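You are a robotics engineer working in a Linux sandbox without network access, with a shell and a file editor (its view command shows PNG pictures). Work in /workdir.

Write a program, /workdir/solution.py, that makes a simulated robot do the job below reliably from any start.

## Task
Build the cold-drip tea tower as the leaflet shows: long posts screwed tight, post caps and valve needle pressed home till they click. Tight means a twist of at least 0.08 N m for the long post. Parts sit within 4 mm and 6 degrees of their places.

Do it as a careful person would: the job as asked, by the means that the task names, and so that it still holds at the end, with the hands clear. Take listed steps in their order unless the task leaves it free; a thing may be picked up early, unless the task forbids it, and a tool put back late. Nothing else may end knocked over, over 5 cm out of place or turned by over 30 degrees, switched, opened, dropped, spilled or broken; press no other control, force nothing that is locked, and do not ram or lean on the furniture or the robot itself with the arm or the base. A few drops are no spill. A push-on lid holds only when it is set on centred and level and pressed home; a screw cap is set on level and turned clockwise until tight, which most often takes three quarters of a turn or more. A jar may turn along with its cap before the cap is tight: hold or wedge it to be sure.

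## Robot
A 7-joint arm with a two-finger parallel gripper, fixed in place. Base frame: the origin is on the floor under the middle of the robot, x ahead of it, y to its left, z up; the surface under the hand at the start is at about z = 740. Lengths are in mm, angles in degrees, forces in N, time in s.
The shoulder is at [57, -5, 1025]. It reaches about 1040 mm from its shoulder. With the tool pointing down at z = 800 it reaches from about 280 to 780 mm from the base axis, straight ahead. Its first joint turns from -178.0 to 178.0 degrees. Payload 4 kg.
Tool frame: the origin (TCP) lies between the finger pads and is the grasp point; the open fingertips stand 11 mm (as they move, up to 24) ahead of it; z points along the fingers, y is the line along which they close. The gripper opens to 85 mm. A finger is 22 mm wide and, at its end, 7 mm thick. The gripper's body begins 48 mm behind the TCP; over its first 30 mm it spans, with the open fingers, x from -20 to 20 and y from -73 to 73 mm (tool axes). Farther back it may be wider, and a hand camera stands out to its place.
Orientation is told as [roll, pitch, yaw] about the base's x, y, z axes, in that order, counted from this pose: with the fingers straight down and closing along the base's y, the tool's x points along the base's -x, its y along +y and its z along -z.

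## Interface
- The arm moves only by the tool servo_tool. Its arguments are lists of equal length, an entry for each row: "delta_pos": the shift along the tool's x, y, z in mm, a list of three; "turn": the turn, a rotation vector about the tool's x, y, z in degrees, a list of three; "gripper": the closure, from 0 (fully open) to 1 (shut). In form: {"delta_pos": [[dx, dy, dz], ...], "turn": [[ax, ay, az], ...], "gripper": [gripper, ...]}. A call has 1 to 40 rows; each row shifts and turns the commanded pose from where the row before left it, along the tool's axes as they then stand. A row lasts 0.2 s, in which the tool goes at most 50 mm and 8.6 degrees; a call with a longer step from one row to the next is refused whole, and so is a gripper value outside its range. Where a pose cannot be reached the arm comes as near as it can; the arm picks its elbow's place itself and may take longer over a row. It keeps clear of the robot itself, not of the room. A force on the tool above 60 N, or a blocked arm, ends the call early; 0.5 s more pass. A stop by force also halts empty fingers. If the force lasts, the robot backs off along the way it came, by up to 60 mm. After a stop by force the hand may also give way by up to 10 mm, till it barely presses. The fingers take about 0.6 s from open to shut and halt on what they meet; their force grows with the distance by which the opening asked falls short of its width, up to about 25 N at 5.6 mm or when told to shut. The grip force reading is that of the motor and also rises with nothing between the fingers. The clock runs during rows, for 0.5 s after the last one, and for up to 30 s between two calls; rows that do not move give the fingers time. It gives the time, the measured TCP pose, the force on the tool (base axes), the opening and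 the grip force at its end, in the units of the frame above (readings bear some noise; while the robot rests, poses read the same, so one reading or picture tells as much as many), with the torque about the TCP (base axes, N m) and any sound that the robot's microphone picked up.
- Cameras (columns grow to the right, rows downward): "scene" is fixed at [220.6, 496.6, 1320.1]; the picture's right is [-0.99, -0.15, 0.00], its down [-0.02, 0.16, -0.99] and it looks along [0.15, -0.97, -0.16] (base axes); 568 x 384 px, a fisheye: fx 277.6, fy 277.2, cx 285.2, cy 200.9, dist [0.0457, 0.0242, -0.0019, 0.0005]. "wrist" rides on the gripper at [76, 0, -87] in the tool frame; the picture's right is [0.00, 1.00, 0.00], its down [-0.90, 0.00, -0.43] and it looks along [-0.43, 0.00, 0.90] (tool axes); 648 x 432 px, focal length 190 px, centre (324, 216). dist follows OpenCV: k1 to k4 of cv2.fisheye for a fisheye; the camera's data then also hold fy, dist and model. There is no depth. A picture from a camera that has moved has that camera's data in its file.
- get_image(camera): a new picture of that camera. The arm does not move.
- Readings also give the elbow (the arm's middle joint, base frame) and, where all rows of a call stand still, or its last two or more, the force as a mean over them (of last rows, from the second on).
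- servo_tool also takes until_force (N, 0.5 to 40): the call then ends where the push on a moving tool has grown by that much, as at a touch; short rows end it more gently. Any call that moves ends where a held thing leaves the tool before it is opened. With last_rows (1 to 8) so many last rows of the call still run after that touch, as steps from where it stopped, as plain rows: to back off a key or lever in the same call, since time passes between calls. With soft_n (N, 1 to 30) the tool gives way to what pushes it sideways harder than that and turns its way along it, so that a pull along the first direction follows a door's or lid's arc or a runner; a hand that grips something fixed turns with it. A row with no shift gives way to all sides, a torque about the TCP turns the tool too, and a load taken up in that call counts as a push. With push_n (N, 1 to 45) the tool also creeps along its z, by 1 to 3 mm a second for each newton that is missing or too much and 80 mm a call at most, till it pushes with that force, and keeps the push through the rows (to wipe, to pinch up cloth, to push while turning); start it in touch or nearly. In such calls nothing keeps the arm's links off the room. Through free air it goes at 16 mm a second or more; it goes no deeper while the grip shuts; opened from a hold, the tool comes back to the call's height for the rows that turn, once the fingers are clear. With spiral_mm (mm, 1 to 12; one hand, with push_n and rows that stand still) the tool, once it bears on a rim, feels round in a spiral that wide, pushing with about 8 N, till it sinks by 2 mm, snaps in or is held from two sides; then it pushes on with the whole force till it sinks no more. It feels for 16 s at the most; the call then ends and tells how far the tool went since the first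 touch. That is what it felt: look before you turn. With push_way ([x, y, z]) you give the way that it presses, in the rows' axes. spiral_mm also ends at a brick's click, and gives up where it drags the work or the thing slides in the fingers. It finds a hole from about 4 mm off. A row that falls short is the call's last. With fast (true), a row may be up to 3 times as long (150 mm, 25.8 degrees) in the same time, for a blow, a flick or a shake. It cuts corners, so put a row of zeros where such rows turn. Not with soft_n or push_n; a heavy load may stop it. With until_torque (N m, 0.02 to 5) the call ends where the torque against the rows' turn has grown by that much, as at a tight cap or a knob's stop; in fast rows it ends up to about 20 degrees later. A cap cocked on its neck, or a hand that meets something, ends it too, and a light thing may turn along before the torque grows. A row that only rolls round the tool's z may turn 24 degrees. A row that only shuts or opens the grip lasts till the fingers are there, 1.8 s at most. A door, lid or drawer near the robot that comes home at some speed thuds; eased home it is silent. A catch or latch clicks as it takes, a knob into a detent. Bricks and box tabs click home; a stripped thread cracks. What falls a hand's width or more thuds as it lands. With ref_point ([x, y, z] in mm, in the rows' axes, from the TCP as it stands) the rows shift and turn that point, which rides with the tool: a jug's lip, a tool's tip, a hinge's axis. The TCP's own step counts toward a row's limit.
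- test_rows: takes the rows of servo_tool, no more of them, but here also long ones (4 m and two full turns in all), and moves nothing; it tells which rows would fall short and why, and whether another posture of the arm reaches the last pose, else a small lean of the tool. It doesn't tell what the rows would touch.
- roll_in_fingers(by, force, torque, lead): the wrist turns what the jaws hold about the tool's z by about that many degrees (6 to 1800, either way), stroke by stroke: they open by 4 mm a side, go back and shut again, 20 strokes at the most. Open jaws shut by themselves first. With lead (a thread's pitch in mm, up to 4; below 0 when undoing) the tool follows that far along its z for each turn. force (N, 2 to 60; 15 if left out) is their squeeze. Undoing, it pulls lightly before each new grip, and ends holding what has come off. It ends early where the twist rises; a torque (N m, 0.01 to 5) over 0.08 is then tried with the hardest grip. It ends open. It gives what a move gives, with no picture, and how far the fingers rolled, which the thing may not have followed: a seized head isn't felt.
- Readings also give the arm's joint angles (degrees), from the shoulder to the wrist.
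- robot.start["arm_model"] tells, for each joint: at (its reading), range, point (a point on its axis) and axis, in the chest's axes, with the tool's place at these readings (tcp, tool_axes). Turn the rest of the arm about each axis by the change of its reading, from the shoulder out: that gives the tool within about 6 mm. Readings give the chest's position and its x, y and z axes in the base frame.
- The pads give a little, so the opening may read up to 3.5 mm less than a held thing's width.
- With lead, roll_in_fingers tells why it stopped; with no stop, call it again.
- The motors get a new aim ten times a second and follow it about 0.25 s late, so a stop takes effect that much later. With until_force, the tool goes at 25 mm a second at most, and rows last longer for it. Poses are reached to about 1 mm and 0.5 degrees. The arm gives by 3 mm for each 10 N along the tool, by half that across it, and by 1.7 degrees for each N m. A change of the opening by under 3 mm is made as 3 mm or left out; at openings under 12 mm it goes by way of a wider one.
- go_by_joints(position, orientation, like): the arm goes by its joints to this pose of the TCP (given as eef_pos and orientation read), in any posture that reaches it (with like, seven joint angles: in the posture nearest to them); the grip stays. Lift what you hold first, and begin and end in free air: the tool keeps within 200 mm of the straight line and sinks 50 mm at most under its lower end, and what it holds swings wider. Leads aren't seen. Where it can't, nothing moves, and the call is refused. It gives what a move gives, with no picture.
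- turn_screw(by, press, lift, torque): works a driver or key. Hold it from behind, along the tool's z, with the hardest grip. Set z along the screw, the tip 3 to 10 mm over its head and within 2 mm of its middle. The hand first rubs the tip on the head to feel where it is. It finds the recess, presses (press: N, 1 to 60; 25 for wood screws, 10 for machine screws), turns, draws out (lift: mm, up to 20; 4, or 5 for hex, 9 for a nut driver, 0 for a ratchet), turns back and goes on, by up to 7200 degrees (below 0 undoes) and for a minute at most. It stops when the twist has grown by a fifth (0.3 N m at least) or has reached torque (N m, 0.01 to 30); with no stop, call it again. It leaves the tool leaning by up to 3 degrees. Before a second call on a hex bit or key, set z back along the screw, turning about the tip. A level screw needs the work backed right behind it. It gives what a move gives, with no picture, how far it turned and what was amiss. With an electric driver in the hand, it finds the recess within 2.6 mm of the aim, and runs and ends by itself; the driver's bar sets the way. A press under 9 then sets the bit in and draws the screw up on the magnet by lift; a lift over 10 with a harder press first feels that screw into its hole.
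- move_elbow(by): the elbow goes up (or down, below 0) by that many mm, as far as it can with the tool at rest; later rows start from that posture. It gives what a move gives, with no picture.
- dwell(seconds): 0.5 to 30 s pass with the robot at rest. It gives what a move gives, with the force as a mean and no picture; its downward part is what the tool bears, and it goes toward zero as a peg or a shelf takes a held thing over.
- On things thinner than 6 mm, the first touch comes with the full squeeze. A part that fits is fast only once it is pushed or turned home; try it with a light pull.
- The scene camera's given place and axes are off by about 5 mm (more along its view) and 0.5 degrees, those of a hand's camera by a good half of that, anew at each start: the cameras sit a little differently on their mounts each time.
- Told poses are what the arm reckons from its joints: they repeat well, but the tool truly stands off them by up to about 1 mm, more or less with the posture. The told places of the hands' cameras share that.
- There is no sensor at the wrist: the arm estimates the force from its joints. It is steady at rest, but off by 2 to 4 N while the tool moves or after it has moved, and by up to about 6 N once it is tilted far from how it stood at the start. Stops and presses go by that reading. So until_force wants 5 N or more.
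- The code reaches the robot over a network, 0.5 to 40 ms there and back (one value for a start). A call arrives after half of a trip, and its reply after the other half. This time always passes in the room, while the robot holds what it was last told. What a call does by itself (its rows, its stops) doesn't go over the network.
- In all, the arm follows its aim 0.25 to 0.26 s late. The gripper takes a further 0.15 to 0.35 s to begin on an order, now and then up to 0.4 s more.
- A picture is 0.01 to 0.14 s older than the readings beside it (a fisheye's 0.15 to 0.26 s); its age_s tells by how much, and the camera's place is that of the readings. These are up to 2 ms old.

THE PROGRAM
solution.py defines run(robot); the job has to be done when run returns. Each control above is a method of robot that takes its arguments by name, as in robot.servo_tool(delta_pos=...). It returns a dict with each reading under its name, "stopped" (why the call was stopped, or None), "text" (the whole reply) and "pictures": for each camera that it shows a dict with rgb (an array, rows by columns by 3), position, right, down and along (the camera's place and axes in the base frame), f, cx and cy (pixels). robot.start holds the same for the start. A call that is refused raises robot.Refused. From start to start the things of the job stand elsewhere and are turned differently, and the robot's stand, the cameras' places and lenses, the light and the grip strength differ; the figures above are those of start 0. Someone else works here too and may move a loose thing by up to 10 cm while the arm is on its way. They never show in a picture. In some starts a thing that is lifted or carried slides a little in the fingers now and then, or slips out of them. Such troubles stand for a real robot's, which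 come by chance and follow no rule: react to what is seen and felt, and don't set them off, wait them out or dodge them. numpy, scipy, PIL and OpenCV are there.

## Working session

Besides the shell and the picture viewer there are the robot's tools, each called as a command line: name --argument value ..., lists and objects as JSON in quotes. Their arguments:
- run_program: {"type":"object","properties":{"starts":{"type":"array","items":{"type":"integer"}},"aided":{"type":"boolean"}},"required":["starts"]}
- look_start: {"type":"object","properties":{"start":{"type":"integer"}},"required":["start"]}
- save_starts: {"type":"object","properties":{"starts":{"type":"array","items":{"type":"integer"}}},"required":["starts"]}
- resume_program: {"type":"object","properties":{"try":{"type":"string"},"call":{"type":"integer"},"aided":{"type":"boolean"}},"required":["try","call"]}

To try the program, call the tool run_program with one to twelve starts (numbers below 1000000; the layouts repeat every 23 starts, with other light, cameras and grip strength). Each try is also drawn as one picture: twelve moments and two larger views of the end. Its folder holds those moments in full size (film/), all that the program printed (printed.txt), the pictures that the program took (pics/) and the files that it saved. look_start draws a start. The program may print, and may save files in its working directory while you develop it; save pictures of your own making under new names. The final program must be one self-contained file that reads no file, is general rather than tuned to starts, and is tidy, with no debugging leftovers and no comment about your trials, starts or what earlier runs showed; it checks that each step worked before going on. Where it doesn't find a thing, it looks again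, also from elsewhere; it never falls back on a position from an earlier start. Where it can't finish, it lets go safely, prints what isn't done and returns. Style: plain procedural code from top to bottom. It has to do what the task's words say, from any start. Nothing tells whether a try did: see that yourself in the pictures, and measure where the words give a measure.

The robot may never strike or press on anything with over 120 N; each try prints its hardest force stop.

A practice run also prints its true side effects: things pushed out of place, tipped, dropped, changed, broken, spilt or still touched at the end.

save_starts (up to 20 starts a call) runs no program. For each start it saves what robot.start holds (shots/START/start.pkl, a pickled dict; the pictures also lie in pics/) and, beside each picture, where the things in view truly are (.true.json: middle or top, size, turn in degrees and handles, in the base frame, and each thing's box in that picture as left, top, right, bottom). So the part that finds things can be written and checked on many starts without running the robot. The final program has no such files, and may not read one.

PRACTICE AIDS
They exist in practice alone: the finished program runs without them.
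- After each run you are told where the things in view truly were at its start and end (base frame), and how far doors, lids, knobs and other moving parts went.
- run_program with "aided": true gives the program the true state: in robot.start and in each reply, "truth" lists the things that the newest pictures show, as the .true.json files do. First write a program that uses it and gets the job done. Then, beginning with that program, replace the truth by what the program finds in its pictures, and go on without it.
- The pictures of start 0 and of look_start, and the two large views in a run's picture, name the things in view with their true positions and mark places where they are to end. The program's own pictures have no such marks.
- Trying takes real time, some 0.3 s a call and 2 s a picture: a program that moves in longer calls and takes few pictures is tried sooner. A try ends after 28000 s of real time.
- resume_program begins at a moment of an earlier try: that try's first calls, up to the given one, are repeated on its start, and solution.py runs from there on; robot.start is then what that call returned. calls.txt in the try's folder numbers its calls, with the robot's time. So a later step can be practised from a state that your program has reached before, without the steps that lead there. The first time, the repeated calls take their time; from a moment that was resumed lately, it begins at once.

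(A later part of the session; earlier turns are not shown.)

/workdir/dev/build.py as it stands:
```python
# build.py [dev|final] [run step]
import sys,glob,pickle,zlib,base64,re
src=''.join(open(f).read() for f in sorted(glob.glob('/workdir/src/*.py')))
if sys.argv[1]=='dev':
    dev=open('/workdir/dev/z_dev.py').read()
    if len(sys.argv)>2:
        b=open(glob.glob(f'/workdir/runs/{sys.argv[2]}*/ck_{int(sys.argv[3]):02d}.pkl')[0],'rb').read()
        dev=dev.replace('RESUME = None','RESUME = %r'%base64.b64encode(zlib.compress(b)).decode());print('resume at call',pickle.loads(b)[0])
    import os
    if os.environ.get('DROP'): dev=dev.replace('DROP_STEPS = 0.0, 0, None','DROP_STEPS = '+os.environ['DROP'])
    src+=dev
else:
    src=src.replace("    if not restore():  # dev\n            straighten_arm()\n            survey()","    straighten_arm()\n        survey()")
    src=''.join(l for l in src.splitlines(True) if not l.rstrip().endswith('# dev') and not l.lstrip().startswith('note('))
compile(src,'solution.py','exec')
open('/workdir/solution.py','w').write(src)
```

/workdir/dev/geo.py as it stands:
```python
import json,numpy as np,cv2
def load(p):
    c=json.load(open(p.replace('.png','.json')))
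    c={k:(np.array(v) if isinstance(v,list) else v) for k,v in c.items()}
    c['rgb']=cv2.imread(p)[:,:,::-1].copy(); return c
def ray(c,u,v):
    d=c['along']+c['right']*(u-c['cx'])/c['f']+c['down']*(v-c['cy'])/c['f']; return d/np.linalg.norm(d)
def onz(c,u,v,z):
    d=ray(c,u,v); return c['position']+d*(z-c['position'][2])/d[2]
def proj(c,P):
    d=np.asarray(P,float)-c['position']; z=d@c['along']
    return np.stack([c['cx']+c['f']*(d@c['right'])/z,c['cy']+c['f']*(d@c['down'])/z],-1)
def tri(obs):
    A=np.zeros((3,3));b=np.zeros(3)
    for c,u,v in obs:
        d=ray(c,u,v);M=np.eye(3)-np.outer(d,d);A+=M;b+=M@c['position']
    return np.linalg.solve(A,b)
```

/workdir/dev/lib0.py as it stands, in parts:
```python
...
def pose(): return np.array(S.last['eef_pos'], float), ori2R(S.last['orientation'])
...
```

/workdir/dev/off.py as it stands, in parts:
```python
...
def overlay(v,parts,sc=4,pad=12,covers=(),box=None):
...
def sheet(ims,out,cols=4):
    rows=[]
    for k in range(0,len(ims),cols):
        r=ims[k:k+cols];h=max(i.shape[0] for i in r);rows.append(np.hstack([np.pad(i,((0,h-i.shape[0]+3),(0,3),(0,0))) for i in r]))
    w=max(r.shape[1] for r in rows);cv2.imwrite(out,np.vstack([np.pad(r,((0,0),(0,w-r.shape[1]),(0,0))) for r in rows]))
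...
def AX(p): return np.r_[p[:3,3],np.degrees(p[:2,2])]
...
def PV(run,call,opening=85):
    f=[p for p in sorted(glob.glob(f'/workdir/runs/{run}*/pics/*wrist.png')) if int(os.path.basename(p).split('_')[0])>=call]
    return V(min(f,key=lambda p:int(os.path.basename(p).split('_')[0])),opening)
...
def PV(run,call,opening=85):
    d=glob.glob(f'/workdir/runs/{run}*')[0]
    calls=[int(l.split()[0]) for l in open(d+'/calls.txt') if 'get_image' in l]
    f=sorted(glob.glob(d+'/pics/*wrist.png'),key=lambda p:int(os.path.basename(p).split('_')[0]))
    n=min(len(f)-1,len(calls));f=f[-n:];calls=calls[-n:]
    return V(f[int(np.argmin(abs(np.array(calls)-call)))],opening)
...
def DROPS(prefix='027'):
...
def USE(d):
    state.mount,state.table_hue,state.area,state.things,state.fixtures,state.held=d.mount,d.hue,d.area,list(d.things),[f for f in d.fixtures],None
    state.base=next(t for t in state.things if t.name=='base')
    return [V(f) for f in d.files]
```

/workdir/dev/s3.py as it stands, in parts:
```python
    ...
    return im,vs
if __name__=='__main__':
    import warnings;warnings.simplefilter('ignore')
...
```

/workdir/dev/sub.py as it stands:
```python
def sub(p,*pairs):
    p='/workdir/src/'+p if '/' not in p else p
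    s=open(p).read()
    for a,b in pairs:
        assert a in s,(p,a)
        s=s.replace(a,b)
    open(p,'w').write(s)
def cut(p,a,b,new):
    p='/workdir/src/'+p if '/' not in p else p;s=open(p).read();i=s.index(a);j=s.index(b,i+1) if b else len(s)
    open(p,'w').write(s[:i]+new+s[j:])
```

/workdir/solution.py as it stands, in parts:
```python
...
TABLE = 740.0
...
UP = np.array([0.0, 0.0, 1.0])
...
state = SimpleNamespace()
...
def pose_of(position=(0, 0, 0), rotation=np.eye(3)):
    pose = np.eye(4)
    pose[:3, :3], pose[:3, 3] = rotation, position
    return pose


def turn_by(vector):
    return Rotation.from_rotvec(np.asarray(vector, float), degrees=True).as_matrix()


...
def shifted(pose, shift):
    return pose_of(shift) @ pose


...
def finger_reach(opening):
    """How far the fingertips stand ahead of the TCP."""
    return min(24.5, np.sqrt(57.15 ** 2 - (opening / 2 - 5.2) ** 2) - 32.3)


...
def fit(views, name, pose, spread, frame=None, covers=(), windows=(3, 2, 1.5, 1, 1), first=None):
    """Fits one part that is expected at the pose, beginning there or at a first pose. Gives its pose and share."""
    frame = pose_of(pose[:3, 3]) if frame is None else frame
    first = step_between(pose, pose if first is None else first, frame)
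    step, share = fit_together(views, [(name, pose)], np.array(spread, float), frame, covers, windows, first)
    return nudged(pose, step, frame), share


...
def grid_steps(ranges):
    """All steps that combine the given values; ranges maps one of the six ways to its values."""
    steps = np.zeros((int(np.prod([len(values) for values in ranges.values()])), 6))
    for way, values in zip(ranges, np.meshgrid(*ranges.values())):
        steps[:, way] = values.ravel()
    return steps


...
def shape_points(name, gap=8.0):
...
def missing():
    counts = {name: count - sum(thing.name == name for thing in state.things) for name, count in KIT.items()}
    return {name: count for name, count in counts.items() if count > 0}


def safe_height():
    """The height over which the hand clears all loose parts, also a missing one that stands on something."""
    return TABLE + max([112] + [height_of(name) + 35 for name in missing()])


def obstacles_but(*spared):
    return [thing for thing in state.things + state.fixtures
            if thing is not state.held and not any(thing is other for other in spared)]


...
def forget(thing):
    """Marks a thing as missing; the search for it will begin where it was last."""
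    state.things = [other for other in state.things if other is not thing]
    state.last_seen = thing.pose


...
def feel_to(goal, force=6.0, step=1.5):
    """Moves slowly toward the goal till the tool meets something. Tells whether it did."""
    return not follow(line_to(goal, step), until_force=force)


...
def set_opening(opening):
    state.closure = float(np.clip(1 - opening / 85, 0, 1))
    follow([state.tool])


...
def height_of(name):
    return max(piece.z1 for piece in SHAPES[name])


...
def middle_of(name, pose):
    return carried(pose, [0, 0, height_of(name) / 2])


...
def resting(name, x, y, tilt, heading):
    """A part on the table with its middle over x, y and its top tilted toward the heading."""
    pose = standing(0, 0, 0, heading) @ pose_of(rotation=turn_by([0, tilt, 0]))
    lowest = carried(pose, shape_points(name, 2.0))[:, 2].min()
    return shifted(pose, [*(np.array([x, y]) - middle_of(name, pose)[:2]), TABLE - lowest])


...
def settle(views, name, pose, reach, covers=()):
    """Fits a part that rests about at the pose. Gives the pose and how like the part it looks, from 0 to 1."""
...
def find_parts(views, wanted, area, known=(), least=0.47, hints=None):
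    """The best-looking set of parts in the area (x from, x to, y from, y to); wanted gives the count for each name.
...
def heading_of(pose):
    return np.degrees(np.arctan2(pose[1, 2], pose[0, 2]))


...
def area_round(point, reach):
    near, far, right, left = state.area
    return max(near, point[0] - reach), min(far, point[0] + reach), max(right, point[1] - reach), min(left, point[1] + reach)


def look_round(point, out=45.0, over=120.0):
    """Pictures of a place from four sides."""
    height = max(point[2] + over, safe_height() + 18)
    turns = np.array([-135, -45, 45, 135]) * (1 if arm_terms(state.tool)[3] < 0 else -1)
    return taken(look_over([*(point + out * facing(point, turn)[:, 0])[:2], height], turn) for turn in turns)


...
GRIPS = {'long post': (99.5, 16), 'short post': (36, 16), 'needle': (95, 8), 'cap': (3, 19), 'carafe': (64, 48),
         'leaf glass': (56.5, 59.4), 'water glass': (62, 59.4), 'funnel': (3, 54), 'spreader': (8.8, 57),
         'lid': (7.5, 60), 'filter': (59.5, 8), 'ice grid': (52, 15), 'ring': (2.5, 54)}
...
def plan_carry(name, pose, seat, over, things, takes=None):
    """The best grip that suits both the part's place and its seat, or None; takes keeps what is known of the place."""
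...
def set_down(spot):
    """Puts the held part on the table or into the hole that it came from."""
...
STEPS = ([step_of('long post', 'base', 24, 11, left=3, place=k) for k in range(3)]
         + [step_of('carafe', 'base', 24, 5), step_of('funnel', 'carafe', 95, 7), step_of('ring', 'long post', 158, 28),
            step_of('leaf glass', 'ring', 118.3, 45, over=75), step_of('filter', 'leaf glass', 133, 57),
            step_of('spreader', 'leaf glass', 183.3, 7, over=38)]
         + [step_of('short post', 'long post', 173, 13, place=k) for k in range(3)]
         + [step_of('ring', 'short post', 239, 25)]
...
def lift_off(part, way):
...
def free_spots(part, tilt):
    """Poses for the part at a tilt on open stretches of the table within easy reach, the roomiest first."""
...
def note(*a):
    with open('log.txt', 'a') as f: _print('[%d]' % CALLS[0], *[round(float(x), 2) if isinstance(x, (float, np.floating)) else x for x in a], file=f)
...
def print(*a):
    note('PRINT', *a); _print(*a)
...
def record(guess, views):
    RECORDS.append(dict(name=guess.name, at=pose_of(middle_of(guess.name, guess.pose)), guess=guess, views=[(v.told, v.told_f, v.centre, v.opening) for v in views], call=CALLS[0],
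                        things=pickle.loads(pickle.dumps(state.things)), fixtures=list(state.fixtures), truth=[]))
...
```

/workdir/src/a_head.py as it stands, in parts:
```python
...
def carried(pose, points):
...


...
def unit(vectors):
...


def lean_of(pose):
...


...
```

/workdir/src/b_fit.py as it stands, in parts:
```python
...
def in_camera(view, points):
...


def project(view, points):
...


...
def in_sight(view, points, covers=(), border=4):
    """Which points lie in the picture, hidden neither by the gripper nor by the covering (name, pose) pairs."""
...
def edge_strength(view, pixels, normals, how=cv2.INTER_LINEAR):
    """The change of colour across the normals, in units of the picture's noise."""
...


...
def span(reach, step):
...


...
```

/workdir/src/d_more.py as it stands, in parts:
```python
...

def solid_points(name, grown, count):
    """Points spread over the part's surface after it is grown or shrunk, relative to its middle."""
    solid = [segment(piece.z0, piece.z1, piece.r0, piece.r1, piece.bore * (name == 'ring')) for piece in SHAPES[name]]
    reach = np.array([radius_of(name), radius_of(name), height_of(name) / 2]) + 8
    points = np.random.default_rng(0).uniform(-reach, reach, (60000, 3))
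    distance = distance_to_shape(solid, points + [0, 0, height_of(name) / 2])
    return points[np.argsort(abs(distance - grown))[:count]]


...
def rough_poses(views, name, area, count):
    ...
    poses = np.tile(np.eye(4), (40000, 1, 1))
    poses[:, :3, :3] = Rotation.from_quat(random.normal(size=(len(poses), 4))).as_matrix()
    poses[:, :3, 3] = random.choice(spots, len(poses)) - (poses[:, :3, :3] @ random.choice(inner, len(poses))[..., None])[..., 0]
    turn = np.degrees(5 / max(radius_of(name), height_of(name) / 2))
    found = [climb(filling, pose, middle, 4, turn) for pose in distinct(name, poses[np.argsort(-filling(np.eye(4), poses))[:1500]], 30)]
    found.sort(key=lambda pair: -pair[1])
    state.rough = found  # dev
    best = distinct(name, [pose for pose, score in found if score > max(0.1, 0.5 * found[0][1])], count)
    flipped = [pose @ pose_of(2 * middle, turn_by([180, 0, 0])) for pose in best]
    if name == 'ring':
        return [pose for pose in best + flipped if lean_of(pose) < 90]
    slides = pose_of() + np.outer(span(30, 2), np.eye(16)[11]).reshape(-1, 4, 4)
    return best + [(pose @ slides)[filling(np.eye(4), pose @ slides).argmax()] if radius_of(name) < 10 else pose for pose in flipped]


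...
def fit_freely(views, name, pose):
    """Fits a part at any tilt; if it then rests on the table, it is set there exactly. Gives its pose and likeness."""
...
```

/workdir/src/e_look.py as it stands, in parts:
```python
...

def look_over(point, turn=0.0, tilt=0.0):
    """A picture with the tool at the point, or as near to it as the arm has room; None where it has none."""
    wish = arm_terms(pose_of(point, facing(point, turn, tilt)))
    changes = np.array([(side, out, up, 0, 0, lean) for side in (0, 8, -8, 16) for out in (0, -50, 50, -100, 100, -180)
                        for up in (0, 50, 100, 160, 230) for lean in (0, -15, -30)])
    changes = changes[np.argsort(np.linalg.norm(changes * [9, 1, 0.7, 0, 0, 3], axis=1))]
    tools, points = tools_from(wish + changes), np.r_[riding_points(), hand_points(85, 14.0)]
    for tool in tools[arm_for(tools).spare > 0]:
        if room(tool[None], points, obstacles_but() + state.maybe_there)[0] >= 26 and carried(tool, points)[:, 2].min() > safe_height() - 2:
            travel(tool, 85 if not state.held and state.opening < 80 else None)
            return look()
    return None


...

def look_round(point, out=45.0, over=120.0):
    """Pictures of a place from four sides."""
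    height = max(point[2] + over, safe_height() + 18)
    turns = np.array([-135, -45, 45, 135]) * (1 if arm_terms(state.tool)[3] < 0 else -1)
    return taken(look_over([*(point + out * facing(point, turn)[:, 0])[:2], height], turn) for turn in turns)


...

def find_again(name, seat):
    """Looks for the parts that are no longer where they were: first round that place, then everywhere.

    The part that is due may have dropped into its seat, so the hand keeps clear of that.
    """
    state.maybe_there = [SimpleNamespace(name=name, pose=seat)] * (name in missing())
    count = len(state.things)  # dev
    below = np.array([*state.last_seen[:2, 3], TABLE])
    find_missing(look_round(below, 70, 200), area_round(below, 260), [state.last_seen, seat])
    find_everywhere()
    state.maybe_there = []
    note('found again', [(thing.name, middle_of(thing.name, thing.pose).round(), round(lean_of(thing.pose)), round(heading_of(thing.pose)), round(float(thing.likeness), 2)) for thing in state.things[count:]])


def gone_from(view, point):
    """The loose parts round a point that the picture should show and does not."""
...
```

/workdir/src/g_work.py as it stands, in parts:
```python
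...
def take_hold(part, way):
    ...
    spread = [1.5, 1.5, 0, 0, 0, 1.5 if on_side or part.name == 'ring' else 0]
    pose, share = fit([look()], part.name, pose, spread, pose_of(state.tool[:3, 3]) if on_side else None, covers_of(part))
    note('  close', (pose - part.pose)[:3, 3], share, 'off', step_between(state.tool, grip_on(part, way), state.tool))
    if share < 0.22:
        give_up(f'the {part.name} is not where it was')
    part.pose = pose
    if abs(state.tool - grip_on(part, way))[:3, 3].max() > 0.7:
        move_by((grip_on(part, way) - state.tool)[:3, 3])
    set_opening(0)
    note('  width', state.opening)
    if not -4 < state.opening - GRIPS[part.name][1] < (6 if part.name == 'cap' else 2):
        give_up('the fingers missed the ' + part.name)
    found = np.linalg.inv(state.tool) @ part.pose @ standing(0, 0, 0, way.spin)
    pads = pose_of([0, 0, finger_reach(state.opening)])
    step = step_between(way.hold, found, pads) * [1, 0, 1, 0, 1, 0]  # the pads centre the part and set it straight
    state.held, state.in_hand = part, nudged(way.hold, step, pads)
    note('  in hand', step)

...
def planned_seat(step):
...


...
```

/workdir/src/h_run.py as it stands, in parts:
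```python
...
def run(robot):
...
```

run_program --starts '[46,47,48,49]' --aided true

```text
start 46: the program ran to its end; ended at 84 s after 42 calls; force stops 0; side effects: none; picture: runs/036_start46/film.png
truly, at the start (base frame, mm): tower base middle [523.0, -44.0, 757.0], turned -90.0 degrees; short post middle [465.0, 362.0, 791.0], turned 74.0 degrees; short post middle [513.0, 348.0, 791.0], turned 74.0 degrees; short post middle [561.0, 334.0, 791.0], turned 74.0 degrees; shelf ring middle [401.0, 168.0, 747.0], turned 111.0 degrees; shelf ring middle [627.0, 207.0, 747.0], turned 174.0 degrees; glass carafe middle [765.0, -150.0, 779.0], turned -96.0 degrees; carafe funnel middle [670.0, 52.0, 748.0], turned 20.0 degrees; short leaf glass middle [588.0, -520.0, 776.0], turned -136.0 degrees; tall water glass middle [801.0, -289.0, 787.0], turned 45.0 degrees; stemmed leaf filter middle [442.0, -525.0, 777.0], turned 58.0 degrees; drip spreader middle [464.0, -360.0, 748.0], turned 108.0 degrees; ice grid middle [531.0, -191.0, 773.0], turned 80.0 degrees; wooden lid middle [430.0, -258.0, 748.0], turned -175.0 degrees; long post middle [479.0, 408.0, 827.0], turned 74.0 degrees; post cap middle [672.0, -132.0, 750.0], turned 172.0 degrees
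truly, at the end (base frame, mm): tower base middle [523.0, -44.0, 757.0], turned -90.0 degrees; short post middle [465.0, 362.0, 791.0], turned 74.0 degrees; short post middle [513.0, 348.0, 791.0], turned 74.0 degrees; short post middle [561.0, 334.0, 791.0], turned 74.0 degrees; shelf ring middle [401.0, 168.0, 747.0], turned 111.0 degrees; shelf ring middle [627.0, 207.0, 747.0], turned 174.0 degrees; glass carafe middle [765.0, -150.0, 779.0], turned -96.0 degrees; carafe funnel middle [670.0, 52.0, 748.0], turned 20.0 degrees; short leaf glass middle [588.0, -520.0, 776.0], turned -136.0 degrees; tall water glass middle [801.0, -289.0, 787.0], turned 45.0 degrees; stemmed leaf filter middle [442.0, -525.0, 777.0], turned 58.0 degrees; drip spreader middle [464.0, -360.0, 748.0], turned 108.0 degrees; ice grid middle [531.0, -191.0, 773.0], turned 80.0 degrees; wooden lid middle [430.0, -258.0, 748.0], turned -175.0 degrees; long post middle [479.0, 408.0, 827.0], turned 74.0 degrees; post cap middle [672.0, -132.0, 750.0], turned 172.0 degrees
END done 0 cpu 26 time 83.6

start 47: the program ran to its end; ended at 81 s after 42 calls; force stops 0; side effects: none; picture: runs/036_start47/film.png
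truly, at the start (base frame, mm): tower base middle [564.0, 30.0, 757.0], turned -90.0 degrees; short post middle [464.0, 425.0, 791.0], turned 80.0 degrees; short post middle [514.0, 416.0, 791.0], turned 80.0 degrees; short post middle [563.0, 408.0, 791.0], turned 80.0 degrees; shelf ring middle [457.0, 251.0, 747.0], turned 107.0 degrees; shelf ring middle [683.0, 272.0, 747.0], turned -96.0 degrees; glass carafe middle [754.0, -55.0, 779.0], turned 149.0 degrees; carafe funnel middle [394.0, 88.0, 748.0], turned -172.0 degrees; short leaf glass middle [777.0, -176.0, 776.0], turned -109.0 degrees; tall water glass middle [654.0, -478.0, 770.0], turned 1.0 degrees; stemmed leaf filter middle [492.0, -170.0, 777.0], turned -22.0 degrees; drip spreader middle [453.0, -285.0, 748.0], turned -107.0 degrees; ice grid middle [743.0, -377.0, 773.0], turned -102.0 degrees; wooden lid middle [393.0, -158.0, 748.0], turned 91.0 degrees; long post middle [472.0, 472.0, 827.0], turned 80.0 degrees; post cap middle [605.0, -176.0, 750.0], turned -90.0 degrees
truly, at the end (base frame, mm): tower base middle [564.0, 30.0, 757.0], turned -90.0 degrees; short post middle [464.0, 425.0, 791.0], turned 80.0 degrees; short post middle [514.0, 416.0, 791.0], turned 80.0 degrees; short post middle [563.0, 408.0, 791.0], turned 80.0 degrees; shelf ring middle [457.0, 251.0, 747.0], turned 107.0 degrees; shelf ring middle [683.0, 272.0, 747.0], turned -96.0 degrees; glass carafe middle [754.0, -55.0, 779.0], turned 149.0 degrees; carafe funnel middle [394.0, 88.0, 748.0], turned -172.0 degrees; short leaf glass middle [777.0, -176.0, 776.0], turned -109.0 degrees; tall water glass middle [654.0, -478.0, 770.0], turned 1.0 degrees; stemmed leaf filter middle [492.0, -170.0, 777.0],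 turned -22.0 degrees; drip spreader middle [453.0, -285.0, 748.0], turned -107.0 degrees; ice grid middle [743.0, -377.0, 773.0], turned -102.0 degrees; wooden lid middle [393.0, -158.0, 748.0], turned 91.0 degrees; long post middle [472.0, 472.0, 827.0], turned 80.0 degrees; post cap middle [605.0, -176.0, 750.0], turned -90.0 degrees
END done 0 cpu 25 time 81.3

start 48: the program ran to its end; ended at 84 s after 42 calls; force stops 0; side effects: none; picture: runs/036_start48/film.png
truly, at the start (base frame, mm): tower base middle [400.0, -91.0, 757.0], turned -180.0 degrees; short post middle [510.0, 320.0, 791.0], turned 80.0 degrees; short post middle [559.0, 312.0, 791.0], turned 80.0 degrees; short post middle [608.0, 303.0, 791.0], turned 80.0 degrees; shelf ring middle [344.0, 154.0, 747.0], turned 110.0 degrees; shelf ring middle [562.0, 177.0, 747.0], turned 179.0 degrees; glass carafe middle [577.0, -74.0, 779.0], turned -45.0 degrees; carafe funnel middle [567.0, -246.0, 748.0], turned -158.0 degrees; short leaf glass middle [700.0, -158.0, 776.0], turned -130.0 degrees; tall water glass middle [759.0, -318.0, 787.0], turned 64.0 degrees; stemmed leaf filter middle [304.0, -518.0, 777.0], turned -42.0 degrees; drip spreader middle [337.0, -432.0, 748.0], turned -140.0 degrees; ice grid middle [507.0, -586.0, 773.0], turned 117.0 degrees; wooden lid middle [330.0, -272.0, 748.0], turned 44.0 degrees; long post middle [518.0, 368.0, 827.0], turned 80.0 degrees; post cap middle [348.0, -354.0, 750.0], turned -6.0 degrees
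truly, at the end (base frame, mm): tower base middle [400.0, -91.0, 757.0], turned -180.0 degrees; shelf ring middle [344.0, 154.0, 747.0], turned 110.0 degrees; shelf ring middle [562.0, 177.0, 747.0], turned 179.0 degrees; glass carafe middle [577.0, -74.0, 779.0], turned -45.0 degrees; carafe funnel middle [567.0, -246.0, 748.0], turned -158.0 degrees; short leaf glass middle [700.0, -158.0, 776.0], turned -130.0 degrees; tall water glass middle [759.0, -318.0, 787.0], turned 64.0 degrees; stemmed leaf filter middle [304.0, -518.0, 777.0], turned -42.0 degrees; drip spreader middle [337.0, -432.0, 748.0], turned -140.0 degrees; ice grid middle [507.0, -586.0, 773.0], turned 117.0 degrees; wooden lid middle [330.0, -272.0, 748.0], turned 44.0 degrees; long post middle [518.0, 368.0, 827.0], turned 80.0 degrees; post cap middle [348.0, -354.0, 750.0], turned -6.0 degrees; post cap middle [276.0, -148.0, 750.0], turned -175.0 degrees; post cap middle [440.0, -398.0, 750.0], turned -10.0 degrees; copper valve needle middle [460.0, 329.0, 805.0], turned 80.0 degrees
END done 0 cpu 26 time 83.7

start 49: the program ran to its end; ended at 88 s after 42 calls; force stops 0; side effects: none; picture: runs/036_start49/film.png
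truly, at the start (base frame, mm): tower base middle [581.0, -85.0, 757.0], turned -92.0 degrees; short post middle [456.0, 308.0, 791.0], turned 103.0 degrees; short post middle [505.0, 320.0, 791.0], turned 103.0 degrees; short post middle [553.0, 331.0, 791.0], turned 103.0 degrees; shelf ring middle [443.0, 135.0, 747.0], turned 111.0 degrees; shelf ring middle [638.0, 157.0, 747.0], turned 164.0 degrees; glass carafe middle [485.0, -257.0, 779.0], turned 8.0 degrees; carafe funnel middle [383.0, -39.0, 748.0], turned 131.0 degrees; short leaf glass middle [688.0, -249.0, 776.0], turned -61.0 degrees; tall water glass middle [693.0, -571.0, 787.0], turned -22.0 degrees; stemmed leaf filter middle [526.0, -499.0, 777.0], turned 129.0 degrees; drip spreader middle [376.0, -301.0, 748.0], turned -25.0 degrees; ice grid middle [806.0, -227.0, 773.0], turned -99.0 degrees; wooden lid middle [474.0, -416.0, 748.0], turned 77.0 degrees; long post middle [445.0, 355.0, 827.0], turned 103.0 degrees; post cap middle [391.0, -169.0, 750.0], turned 43.0 degrees
truly, at the end (base frame, mm): tower base middle [581.0, -85.0, 757.0], turned -92.0 degrees; short post middle [456.0, 308.0, 791.0], turned 103.0 degrees; short post middle [505.0, 320.0, 791.0], turned 103.0 degrees; shelf ring middle [443.0, 135.0, 747.0], turned 111.0 degrees; shelf ring middle [638.0, 157.0, 747.0], turned 164.0 degrees; glass carafe middle [485.0, -257.0, 779.0], turned 8.0 degrees; carafe funnel middle [383.0, -39.0, 748.0], turned 131.0 degrees; short leaf glass middle [688.0, -249.0, 776.0], turned -61.0 degrees; tall water glass middle [693.0, -571.0, 787.0], turned -22.0 degrees; stemmed leaf filter middle [526.0, -499.0, 777.0], turned 129.0 degrees; drip spreader middle [376.0, -301.0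, 748.0], turned -25.0 degrees; ice grid middle [806.0, -227.0, 773.0], turned -99.0 degrees; wooden lid middle [474.0, -416.0, 748.0], turned 77.0 degrees; long post middle [445.0, 355.0, 827.0], turned 103.0 degrees; post cap middle [391.0, -169.0, 750.0], turned 43.0 degrees; long post middle [494.0, 366.0, 827.0], turned 103.0 degrees
END done 0 cpu 25 time 88.3
```

```bash
cd /workdir && cat > dev/x_needle.py <<'E'

def build(robot):
    rng = np.random.default_rng(int(state.base.pose[0, 3]))
    part = next(t for t in state.things if t.name == 'needle')
    for k in range(4):
        spots = free_spots(part, 90)
        takes = {}
        for i in rng.permutation(len(spots)):
            spot = spots[i]
            if k == 0:
                lean = resting('needle', 0, 0, 40, heading_of(spot))
                spot = shifted(lean, (spots[i] - lean)[:3, 3] * [1, 1, 0])
            way = plan_carry('needle', part.pose, spot, 20, obstacles_but(part), takes)
            if way and way.room > 4: break
        else: return print('no way')
        lift_off(part, way)
        set_down(spot)
        if k == 0:
            part.pose = spots[i]
            if missing(): state.things.append(part)
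        if missing(): return print('missing')
        views = look_round(middle_of('needle', part.pose))
        if k == 0:
            found = find_parts(views, {'needle': 1}, area_round(middle_of('needle', part.pose), 110), [], 0.3, [part.pose])[0].pose
            part.pose = found if found[:3, 2] @ part.pose[:3, 2] > 0 else found @ pose_of(118 * UP, turn_by([180, 0, 0]))
        part.pose, alike = settle(views, 'needle', part.pose, 9)
        part.likeness = alike
        record(SimpleNamespace(**vars(part)), views)
E
python dev/build.py dev && cat dev/x_needle.py >> solution.py
```

```text
(no output)
```

run_program --starts '[46,47,48]'

```text
start 46: the program ran to its end; ended at 143 s after 80 calls; force stops 0; side effects: none; picture: runs/037_start46/film.png
truly, at the start (base frame, mm): tower base middle [523.0, -44.0, 757.0], turned -90.0 degrees; short post middle [465.0, 362.0, 791.0], turned 74.0 degrees; short post middle [513.0, 348.0, 791.0], turned 74.0 degrees; short post middle [561.0, 334.0, 791.0], turned 74.0 degrees; shelf ring middle [401.0, 168.0, 747.0], turned 111.0 degrees; shelf ring middle [627.0, 207.0, 747.0], turned 174.0 degrees; glass carafe middle [765.0, -150.0, 779.0], turned -96.0 degrees; carafe funnel middle [670.0, 52.0, 748.0], turned 20.0 degrees; short leaf glass middle [588.0, -520.0, 776.0], turned -136.0 degrees; tall water glass middle [801.0, -289.0, 787.0], turned 45.0 degrees; stemmed leaf filter middle [442.0, -525.0, 777.0], turned 58.0 degrees; drip spreader middle [464.0, -360.0, 748.0], turned 108.0 degrees; ice grid middle [531.0, -191.0, 773.0], turned 80.0 degrees; wooden lid middle [430.0, -258.0, 748.0], turned -175.0 degrees; long post middle [479.0, 408.0, 827.0], turned 74.0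 degrees; post cap middle [672.0, -132.0, 750.0], turned 172.0 degrees
truly, at the end (base frame, mm): tower base middle [523.0, -44.0, 757.0], turned -90.0 degrees; short post middle [465.0, 362.0, 791.0], turned 74.0 degrees; short post middle [513.0, 348.0, 791.0], turned 74.0 degrees; short post middle [561.0, 334.0, 791.0], turned 74.0 degrees; shelf ring middle [401.0, 168.0, 747.0], turned 111.0 degrees; shelf ring middle [627.0, 207.0, 747.0], turned 174.0 degrees; glass carafe middle [765.0, -150.0, 779.0], turned -96.0 degrees; carafe funnel middle [670.0, 52.0, 748.0], turned 20.0 degrees; short leaf glass middle [588.0, -520.0, 776.0], turned -136.0 degrees; tall water glass middle [801.0, -289.0, 787.0], turned 45.0 degrees; stemmed leaf filter middle [442.0, -525.0, 777.0], turned 58.0 degrees; drip spreader middle [464.0, -360.0, 748.0], turned 108.0 degrees; ice grid middle [531.0, -191.0, 773.0], turned 80.0 degrees; wooden lid middle [430.0, -258.0, 748.0], turned -175.0 degrees; long post middle [479.0, 408.0, 827.0], turned 74.0 degrees; long post middle [527.0, 394.0, 827.0], turned 74.0 degrees
Stopped: the needle is not where it was
Not done: long post, long post, long post, carafe, funnel, ring, leaf glass, filter, spreader, short post, short post, short post, ring, cap, cap, cap, water glass, needle, ice grid, lid
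END done 0 cpu 24 time 143.4

start 47: the program ran to its end; ended at 149 s after 84 calls; force stops 0; side effects: none; picture: runs/037_start47/film.png
truly, at the start (base frame, mm): tower base middle [564.0, 30.0, 757.0], turned -90.0 degrees; short post middle [464.0, 425.0, 791.0], turned 80.0 degrees; short post middle [514.0, 416.0, 791.0], turned 80.0 degrees; short post middle [563.0, 408.0, 791.0], turned 80.0 degrees; shelf ring middle [457.0, 251.0, 747.0], turned 107.0 degrees; shelf ring middle [683.0, 272.0, 747.0], turned -96.0 degrees; glass carafe middle [754.0, -55.0, 779.0], turned 149.0 degrees; carafe funnel middle [394.0, 88.0, 748.0], turned -172.0 degrees; short leaf glass middle [777.0, -176.0, 776.0], turned -109.0 degrees; tall water glass middle [654.0, -478.0, 770.0], turned 1.0 degrees; stemmed leaf filter middle [492.0, -170.0, 777.0], turned -22.0 degrees; drip spreader middle [453.0, -285.0, 748.0], turned -107.0 degrees; ice grid middle [743.0, -377.0, 773.0], turned -102.0 degrees; wooden lid middle [393.0, -158.0, 748.0], turned 91.0 degrees; long post middle [472.0, 472.0, 827.0], turned 80.0 degrees; post cap middle [605.0, -176.0, 750.0], turned -90.0 degrees
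truly, at the end (base frame, mm): tower base middle [564.0, 30.0, 757.0], turned -90.0 degrees; short post middle [464.0, 425.0, 791.0], turned 80.0 degrees; short post middle [514.0, 416.0, 791.0], turned 80.0 degrees; short post middle [563.0, 408.0, 791.0], turned 80.0 degrees; shelf ring middle [457.0, 251.0, 747.0], turned 107.0 degrees; shelf ring middle [683.0, 272.0, 747.0], turned -96.0 degrees; glass carafe middle [754.0, -55.0, 779.0], turned 149.0 degrees; carafe funnel middle [394.0, 88.0, 748.0], turned -172.0 degrees; short leaf glass middle [777.0, -176.0, 776.0], turned -109.0 degrees; tall water glass middle [654.0, -478.0, 770.0], turned 1.0 degrees; stemmed leaf filter middle [492.0, -170.0, 777.0], turned -22.0 degrees; drip spreader middle [453.0, -285.0, 748.0], turned -107.0 degrees; ice grid middle [743.0, -377.0, 773.0], turned -102.0 degrees; wooden lid middle [393.0, -158.0, 748.0], turned 91.0 degrees; long post middle [472.0, 472.0, 827.0], turned 80.0 degrees; post cap middle [605.0, -176.0, 750.0], turned -90.0 degrees
Stopped: the needle slipped out of the fingers
Not done: long post, long post, long post, carafe, funnel, ring, leaf glass, filter, spreader, short post, short post, short post, ring, cap, cap, cap, water glass, needle, ice grid, lid
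END done 0 cpu 24 time 149.2

start 48: the program crashed; ended at 125 s after 72 calls; force stops 0; side effects: none; picture: runs/037_start48/film.png
truly, at the start (base frame, mm): tower base middle [400.0, -91.0, 757.0], turned -180.0 degrees; short post middle [510.0, 320.0, 791.0], turned 80.0 degrees; short post middle [559.0, 312.0, 791.0], turned 80.0 degrees; short post middle [608.0, 303.0, 791.0], turned 80.0 degrees; shelf ring middle [344.0, 154.0, 747.0], turned 110.0 degrees; shelf ring middle [562.0, 177.0, 747.0], turned 179.0 degrees; glass carafe middle [577.0, -74.0, 779.0], turned -45.0 degrees; carafe funnel middle [567.0, -246.0, 748.0], turned -158.0 degrees; short leaf glass middle [700.0, -158.0, 776.0], turned -130.0 degrees; tall water glass middle [759.0, -318.0, 787.0], turned 64.0 degrees; stemmed leaf filter middle [304.0, -518.0, 777.0], turned -42.0 degrees; drip spreader middle [337.0, -432.0, 748.0], turned -140.0 degrees; ice grid middle [507.0, -586.0, 773.0], turned 117.0 degrees; wooden lid middle [330.0, -272.0, 748.0], turned 44.0 degrees; long post middle [518.0, 368.0, 827.0], turned 80.0 degrees; post cap middle [348.0, -354.0, 750.0], turned -6.0 degrees
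truly, at the end (base frame, mm): tower base middle [400.0, -91.0, 757.0], turned -180.0 degrees; short post middle [510.0, 320.0, 791.0], turned 80.0 degrees; short post middle [559.0, 312.0, 791.0], turned 80.0 degrees; short post middle [608.0, 303.0, 791.0], turned 80.0 degrees; shelf ring middle [344.0, 154.0, 747.0], turned 110.0 degrees; shelf ring middle [562.0, 177.0, 747.0], turned 179.0 degrees; glass carafe middle [577.0, -74.0, 779.0], turned -45.0 degrees; carafe funnel middle [567.0, -246.0, 748.0], turned -158.0 degrees; short leaf glass middle [700.0, -158.0, 776.0], turned -130.0 degrees; tall water glass middle [759.0, -318.0, 787.0], turned 64.0 degrees; stemmed leaf filter middle [304.0, -518.0, 777.0], turned -42.0 degrees; drip spreader middle [337.0, -432.0, 748.0], turned -140.0 degrees; ice grid middle [507.0, -586.0, 773.0], turned 117.0 degrees; wooden lid middle [330.0, -272.0, 748.0], turned 44.0 degrees; long post middle [518.0, 368.0, 827.0], turned 80.0 degrees; post cap middle [348.0, -354.0, 750.0], turned -6.0 degrees
END done 0 cpu 22 time 124.6
Traceback (most recent call last):
  File "solution.py", line 2092, in run
    try: _run(Counting(robot))
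         ~~~~^^^^^^^^^^^^^^^^^
  File "solution.py", line 2018, in run
    build(robot)
    ~~~~~^^^^^^^
  File "solution.py", line 2119, in build
    found = find_parts(views, {'needle': 1}, area_round(middle_of('needle', part.pose), 110), [], 0.3, [part.pose])[0].pose
            ~~~~~~~~~~~~~~~~~~~~~~~~~~~~~~~~~~~~~~~~~~~~~~~~~~~~~~~~~~~~~~~~~~~~~~~~~~~~~~~~~~~~~~~~~~~~~~~~~~~~~~~^^^
IndexError: list index out of range
```

```bash
cd /workdir && for s in 46 47 48; do echo == $s; tail -n +4 runs/037_start$s/log.txt | cut -c1-200; done
```

```text
== 46
[41]   way [416.5  375.72 746.    -0.    -0.  ] merit 10.11 open 26 tilt 20.0 terms [ 46.62 514.4  867.78 -16.62  -5.72 -19.16]
[44]   hover [-0.44 -0.05  0.  ] 0.77
[47]   close [ 0.08 -0.18 -0.  ] 0.8 off [ 0.15  0.67  0.19  0.02 -0.22 -0.08]
[48]   width 7.7
[48]   in hand [-0.48  0.    0.2  -0.   -0.3  -0.  ]
[51]   held [ 0.13  0.16  0.13 -0.07 -0.06 -0.  ] 0.78 free [-0.01  0.2   0.42 -0.09 -0.12 -0.  ] 0.78
[53]   held [-0.02 -0.08 -0.03  0.06  0.08  0.  ] 0.6 free [ 0.09 -0.14 14.44  0.06 -2.7   0.  ] 0.67
[57]     at 6.0 [ 0.23  0.73  0.68  0.11  0.04 -0.11]
[59]     short -5.26 [0.62 0.06] [1.5, -1.9, 3.6] [0.1, 0.0, 0.01]
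[71]   guess needle [ 380. -155.  744.] 90 0.73
[71]   way [ 327.13 -128.76  743.95   51.47  -25.16] merit 18.47 open 26 tilt 90.0 terms [-25.79 356.74 765.95  -0.26  -0.     0.  ]
[74]   hover [-0.01  0.31 -0.  ] 0.71
[77]   close [ 0.75  1.06 -0.  ] 0.09 off [ 0.75  0.28  1.09 -0.05  0.03  0.09]
[79] PRINT Stopped: the needle is not where it was
[79] PRINT Not done: long post, long post, long post, carafe, funnel, ring, leaf glass, filter, spreader, short post, short post, short post, ring, cap, cap, cap, water glass, needle, ice grid, lid
[80] PRINT END done 0 cpu 24 time 143.4
== 47
[41]   way [414.64 433.96 746.    -0.    -0.  ] merit 7.73 open 26 tilt 20.0 terms [ 50.75 556.76 867.78  -0.75  -0.26 -20.  ]
[44]   hover [-0.58 -0.57  0.  ] 0.85
[47]   close [-0.1  -0.04 -0.  ] 0.87 off [-0.56  0.63 -0.57  0.1   0.22 -0.07]
[49]   width 8.0
[49]   in hand [-0.36 -0.   -0.19 -0.   -0.2   0.  ]
[52]   held [ 0.12 -0.25  0.09 -0.05  0.07 -0.  ] 0.77 free [-0.02 -0.27  0.32 -0.08  0.15 -0.  ] 0.78
[55]   held [ 0.   -0.04 -0.02 -0.03  0.11 -0.  ] 0.74 free [ 0.14  0.05 18.75 -0.03 -4.99 -0.  ] 0.68
[59]     at 6.0 [-0.76 -0.24 -0.55  0.19  0.34 -0.11]
[61]     short -4.12 [-0.22 -0.55] [-0.1, -1.8, 2.5] [0.05, -0.04, 0.31]
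[73]   guess needle [ 520. -493.  744.] 90 0.6
[73]   way [ 575.6  -511.54  743.95  -54.29   18.32] merit 10.61 open 26 tilt 78.0 terms [ -47.25  668.09  767.7  -151.4     5.75  -10.54]
[77]   hover [-0.93  0.4   0.  ] 0.68
[80]   close [ 1.29 -0.78  0.  ] 0.76 off [ 0.03  0.06 -0.85  0.1  -0.11  0.37]
[82]   width 7.2
[82]   in hand [0.73 0.   0.77 0.   0.1  0.  ]
[83]     STOP stopped in row 3: the held thing left the tool; the commanded pose is now the measured one
[83] PRINT Stopped: the needle slipped out of the fingers
[83] PRINT Not done: long post, long post, long post, carafe, funnel, ring, leaf glass, filter, spreader, short post, short post, short post, ring, cap, cap, cap, water glass, needle, ice grid, lid
[84] PRINT END done 0 cpu 24 time 149.2
== 48
[41]   way [459.46 328.86 746.    -0.    -0.  ] merit 10.05 open 26 tilt 20.0 terms [ 39.35 513.87 867.78  15.65   5.39 -19.26]
[44]   hover [-0.43 -0.77 -0.  ] 0.6
[47]   close [ 0.57  0.3  -0.  ] 0.78 off [ 1.08  0.32 -0.73 -0.01 -0.19 -0.26]
[49]   width 8.0
[49]   in hand [-0.49  0.   -0.03  0.   -0.2  -0.  ]
[52]   held [ 0.17  0.05  0.15 -0.04 -0.12 -0.  ] 0.69 free [ 0.01  0.05  0.52 -0.05 -0.22 -0.  ] 0.7
[54]   held [ 0.33 -0.08  0.26  0.01 -0.03  0.  ] 0.61 free [ 0.13 -0.15 16.09 -0.02 -4.22 -0.  ] 0.72
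[58]     at 6.0 [ 0.45 -0.34 -0.67 -0.2  -0.16  0.01]
[60]     short -1.51 [ 0.2  -0.48] [1.3, -2.5, 0.9] [0.25, 0.28, 0.12]
[72] PRINT END done 0 cpu 22 time 124.6
```

```bash
cd /workdir && cat > dev/q.py <<'E'
exec(open('/workdir/dev/off.py').read())
D=DROPS('037')
ims=[]
for d in D:
    vs=USE(d);P=d.guess.pose
    c={'037_start46':(74,77),'037_start47':(77,80)}[d.run]
    for k in c:
        v=PV(d.run,k,26);ims.append(overlay(v,[('needle',P)],sc=500,pad=40))
sheet(ims,'v/a.png',4)
E
python dev/q.py; grep -E "^(8[0-4]|79) " runs/037_start47/moves.txt | cut -c1-200
```

```text
79 servo_tool 22 143.0 [513.3, -491.0, 767.2] [0.0, -12.0, -18.2] J [-29.6, 64.1, 46.7, 68.7, -58.0, 59.8, -114.8] E [386.9, -194.0, 1205.1] F [-1.3, 2.0, -0.8] 25.5 None []
81 servo_tool 2 144.0 [514.4, -491.1, 768.5] [0.0, -12.1, -18.2] J [-29.5, 64.0, 46.8, 68.5, -58.0, 60.0, -115.0] E [386.9, -194.0, 1205.1] F [-2.7, 1.6, -0.4] 25.5 None []
82 servo_tool 1 145.1 [514.1, -491.9, 768.6] [0.0, -12.1, -18.2] J [-29.6, 64.1, 46.8, 68.3, -57.9, 60.1, -115.1] E [387.1, -194.9, 1205.1] F [-0.3, -0.5, 0.0] 7.2 None []
83 servo_tool 4 146.1 [513.7, -491.6, 778.5] [0.0, -12.0, -18.2] J [-29.5, 63.2, 47.1, 68.2, -57.3, 60.9, -115.5] E [384.9, -193.1, 1210.0] F [0.4, -0.1, -0.6] 0.0 stopped in row 3: the held thing lef
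84 servo_tool 13 149.2 [512.6, -491.0, 1000.6] [0.0, -12.1, -18.2] J [-32.0, 50.3, 51.9, 49.5, -46.6, 85.4, -129.2] E [333.0, -180.0, 1289.9] F [-1.0, 0.1, 0.7] 0.0 None []
```

View /workdir/v/a.png

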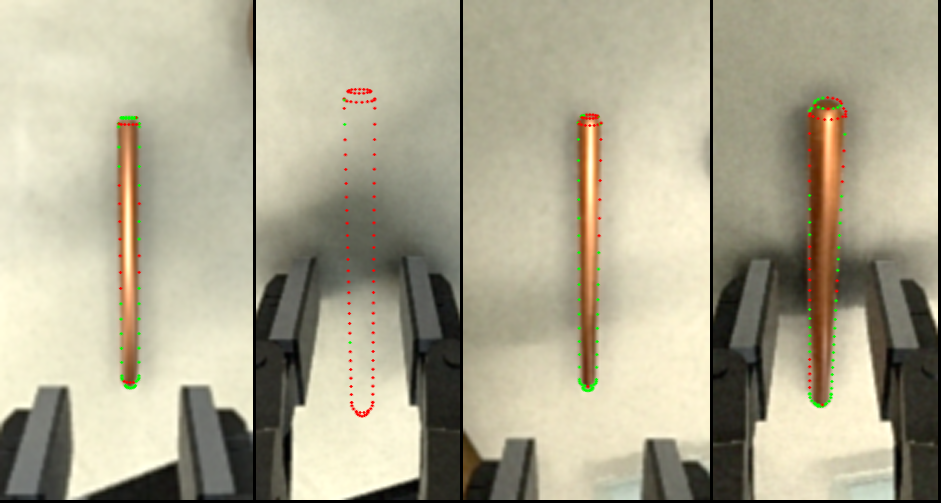

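```bash
cd /workdir && cat > dev/q2.py <<'E'
exec(open('/workdir/dev/off.py').read())
def end_misfit(view,pose,z_end):
    """hull contour near one end"""
    angle=np.linspace(0,2*np.pi,32,endpoint=False)
    rims=[(0,2.3),(4,3.95),(30,3.95)] if z_end==0 else [(118,2.9),(116,3.95),(88,3.95)]
    P=np.concatenate([np.c_[r*np.cos(angle),r*np.sin(angle),z+0*angle] for z,r in rims])
    hull=cv2.convexHull(project(view,carried(pose,P)).astype(np.float32))[:,0]
    nxt=np.roll(hull,-1,0);L=np.linalg.norm(nxt-hull,axis=1);s=np.r_[0,np.cumsum(L)]
    t=np.arange(0,s[-1],0.5);k=np.searchsorted(s,t,'right')-1
    px=hull[k]+((t-s[k])/L[k])[:,None]*(nxt-hull)[k];n=unit((nxt-hull)[k])[:,::-1]*[1,-1]
    e=project(view,carried(pose,[0,0,z_end]));scale=view.f/in_camera(view,carried(pose,[0,0,z_end]))[2]
    keep=np.linalg.norm(px-e,axis=1)<9*scale
    px,n=px[keep],n[keep]
    sh=np.stack(np.meshgrid(span(3,.25),span(3,.25)),-1).reshape(-1,1,2)
    st=edge_strength(view,px+sh,n[None],cv2.INTER_CUBIC)
    return np.sqrt(st).mean(1).max()
def blob(view,pose,z_end,ss=4):
    e3=carried(pose,[0,0,z_end]);e=project(view,e3);scale=view.f/in_camera(view,e3)[2]
    R=int(8*scale)+1;lo=np.round(e).astype(int)-R
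    crop=(view.image[lo[1]:lo[1]+2*R+1,lo[0]:lo[0]+2*R+1]**2/255)
    if crop.shape[:2]!=(2*R+1,2*R+1): return np.nan
    yy,xx=np.mgrid[:2*R+1,:2*R+1];w=(np.hypot(xx-R,yy-R)<=R).ravel()
    ax=unit(project(view,carried(pose,[0,0,z_end+1]))-e)
    Y=crop.reshape(-1,3)[w];best=np.inf
    angle=np.linspace(0,2*np.pi,32,endpoint=False)
    rims=[(0,2.3),(4,3.95),(30,3.95)] if z_end==0 else [(118,2.9),(116,3.95),(88,3.95)]
    P=np.concatenate([np.c_[r*np.cos(angle),r*np.sin(angle),z+0*angle] for z,r in rims])
    hull=cv2.convexHull(project(view,carried(pose,P)).astype(np.float32))[:,0]
    for a in span(2.5,.25):
      for b in span(1.5,.25):
        s=a*ax+b*ax[::-1]*[1,-1]
        m=np.zeros(((2*R+1)*ss,)*2,np.uint8);cv2.fillConvexPoly(m,np.round(((hull+s-lo+.5)*ss-.5)*16).astype(np.int32),255,shift=4)
        m=cv2.GaussianBlur(cv2.resize(m,(2*R+1,)*2,interpolation=cv2.INTER_AREA).astype(np.float32)/255,(0,0),0.95).ravel()
        v=(np.c_[xx.ravel(),yy.ravel()]+lo-e-s)@(ax[::-1]*[1,-1])/(4*scale)
        A=np.c_[m,m*v,m*v*v,1+0*m,xx.ravel(),yy.ravel()][w]
        r=np.linalg.lstsq(A,Y,rcond=None)[1].sum()
        best=min(best,r)
    return -np.log(best)
FL=pose_of(118*UP,turn_by([180,0,0]))
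def cases():
    for d in DROPS('035_start79')+DROPS('037')+DROPS('038'):
        if d.name!='needle' or lean_of(d.guess.pose)<80: continue
        vs=USE(d);P=d.guess.pose
        P,al=fit_freely(vs,'needle',P)
        if d.run.startswith('035'):
            if P[0,2]<0: P=P@FL
        yield d,vs,P,al
if __name__=='__main__':
  for d,vs,P,al in cases():
    print(d.run,AX(P),al)
    for f in (end_misfit,blob):
        out=[]
        for v in vs:
            for z in (0,118):
                if in_sight(v,carried(P,[[0,0,z]]),border=15)[0]: out.append(f(v,P,z)-f(v,P@FL,118-z))
                else: out.append(0)
        out=np.array(out).reshape(-1,2);print('  ',f.__name__,out.T.ravel(),out.sum(0),out.sum().round(2))
E
python dev/q2.py
```

```text
035_start79 [532.56 349.12 743.95  47.55 -31.97] 0.6876216417916104
   end_misfit [0.19 0.12 0.01 0.07 0.04 0.09 0.07 0.03] [0.38 0.24] 0.62
   blob [ 0.09  0.    0.    0.06  0.11  0.02 -0.01  0.14] [0.15 0.26] 0.41
037_start46 [ 327.13 -128.76  743.95   51.47  -25.16] 0.0
   end_misfit [ 0.17  0.06 -0.    0.26  0.11  0.08  0.08  0.04] [0.48 0.3 ] 0.78
   blob [ 0.07 -0.14 -0.11  0.05  0.15  0.04 -0.09  0.08] [-0.14  0.18] 0.03
037_start47 [ 575.6  -511.54  743.95  -54.29   18.32] 0.0
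   end_misfit [-0.01  0.09  0.1   0.03 -0.1   0.06  0.02 -0.11] [ 0.21 -0.13] 0.07
   blob [-0.14  0.02  0.18 -0.01 -0.09  0.1   0.02 -0.05] [ 0.05 -0.02] 0.03
```

```bash
cd /workdir && cat > dev/e1.py <<'E'
exec(open('dev/sub.py').read())
sub('src/d_more.py',("""def solid_points(""",'''def flipped(name, pose):
    return pose @ pose_of(height_of(name) * UP, turn_by([180, 0, 0]))


def ends_match(views, name, pose):
    """How well the two ends of a rod's silhouette lie on edges; each may shift a little in each picture."""
    shifts, total = grid_steps({0: span(3, 0.25), 1: span(3, 0.25)})[:, None, :2], 0.0
    for view, end in itertools.product(views, carried(pose, np.outer([0, height_of(name)], UP))):
        if in_sight(view, end[None], border=20)[0]:
            hull = cv2.convexHull(project(view, carried(pose, shape_points(name, 0.5))).astype(np.float32))[:, 0]
            hull = np.r_[hull, hull[:1]]
            lengths = np.r_[0, np.cumsum(np.linalg.norm(np.diff(hull, axis=0), axis=1))]
            pixels = np.transpose([np.interp(np.arange(0, lengths[-1], 0.5), lengths, column) for column in hull.T])
            normals = unit(np.gradient(pixels, axis=0))[:, ::-1] * [1, -1]
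            near = np.linalg.norm(pixels - project(view, end), axis=1) < 9 * view.f / in_camera(view, end)[2]
            total += np.sqrt(edge_strength(view, pixels[near] + shifts, normals[None, near], cv2.INTER_CUBIC)).mean(1).max()
    return total


def solid_points('''),
("""    flipped = [pose @ pose_of(2 * middle, turn_by([180, 0, 0])) for pose in best]
    if name == 'ring':
        return [pose for pose in best + flipped if lean_of(pose) < 90]
""","""    turned = [flipped(name, pose) for pose in best]
    if name == 'ring':
        return [pose for pose in best + turned if lean_of(pose) < 90]
"""),("else pose for pose in flipped]","else pose for pose in turned]"))
sub('src/e_look.py',("def look_over(point, turn=0.0, tilt=0.0):","def look_over(point, turn=0.0, tilt=0.0, low=False):"),
("carried(tool, points)[:, 2].min() > safe_height() - 2:","(low or carried(tool, points)[:, 2].min() > safe_height() - 2):"),
("""def look_round(point, out=45.0, over=120.0):
    \"\"\"Pictures of a place from four sides.\"\"\"
    height = max(point[2] + over, safe_height() + 18)
""","""def look_round(point, out=45.0, over=120.0, low=False):
    \"\"\"Pictures of a place from four sides; the hand may go down among the parts only if it is told to stay low.\"\"\"
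    height = max(point[2] + over, 0 if low else safe_height() + 18)
"""),("height], turn) for turn in turns)","height], turn, low=low) for turn in turns)"),
("def find_again(",'''def tell_ends_apart(needle):
    """A lying needle shows only from close by which end is its pointed tip."""
    views = look_round(middle_of('needle', needle.pose), -40, 45, low=True)
    pose, _ = fit(views, 'needle', needle.pose, [2, 2, 1, 1, 1, 1], pose_of(middle_of('needle', needle.pose)))
    note('  ends', AX(pose), ends_match(views, 'needle', pose) - ends_match(views, 'needle', flipped('needle', pose)))
    record(SimpleNamespace(name='needle', pose=pose, likeness=-1), views)  # dev
    needle.pose = max(needle.pose, flipped('needle', needle.pose), key=lambda way: ends_match(views, 'needle', pose @ np.linalg.inv(needle.pose) @ way))


def find_again('''),
("""    count = len(state.things)  # dev
""","""    count = len(state.things)
"""),
("""    state.maybe_there = []
    note(""","""    state.maybe_there = []
    for part in state.things[count:]:
        if part.name == 'needle' and lean_of(part.pose) > 15:
            tell_ends_apart(part)
    note("""))
sub('src/g_work.py',("""    set_opening(0)
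    note('  width'""","""    tips = carried(state.tool, [[x, 0, finger_reach(0)] for x in (-11, 11)])[:, 2].min()
    if GRIPS[part.name][1] < 10 and tips < TABLE + 4.5:  # a thin rod holds only if the fingertips reach down to the table
        feel_to(shifted(state.tool, [0, 0, TABLE - 1.5 - tips]), 5, 0.5)
        note('  felt', tips - TABLE, state.reply['eef_pos'], state.reply['wrist_force'], bool(state.reply['stopped']))
    set_opening(0)
    note('  width'"""))
E
python dev/e1.py && cat > dev/x_needle.py <<'E'

def build(robot):
    rng = np.random.default_rng(int(state.base.pose[0, 3]))
    k = 0
    for _ in range(7):
        if k == 4: return
        try:
            if missing():
                find_again('needle', planned_seat(STEPS[17]))
            part = next(t for t in state.things if t.name == 'needle')
            spots = free_spots(part, 90)
            takes = {}
            for i in rng.permutation(len(spots)):
                spot = spots[i]
                if lean_of(part.pose) < 10:
                    lean = resting('needle', 0, 0, 40, heading_of(spot))
                    spot = shifted(lean, (spots[i] - lean)[:3, 3] * [1, 1, 0])
                way = plan_carry('needle', part.pose, spot, 20, obstacles_but(part), takes)
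                if way and way.room > 4: break
            else: return print('no way')
            lift_off(part, way)
            set_down(spot)
            note('EXPECT', AX(spots[i]))
            k += 1
            if not missing(): forget(part)
            find_again('needle', planned_seat(STEPS[17]))
        except Trouble as t:
            print(t)
E
python dev/build.py dev && cat dev/x_needle.py >> solution.py
```

```text
(no output)
```

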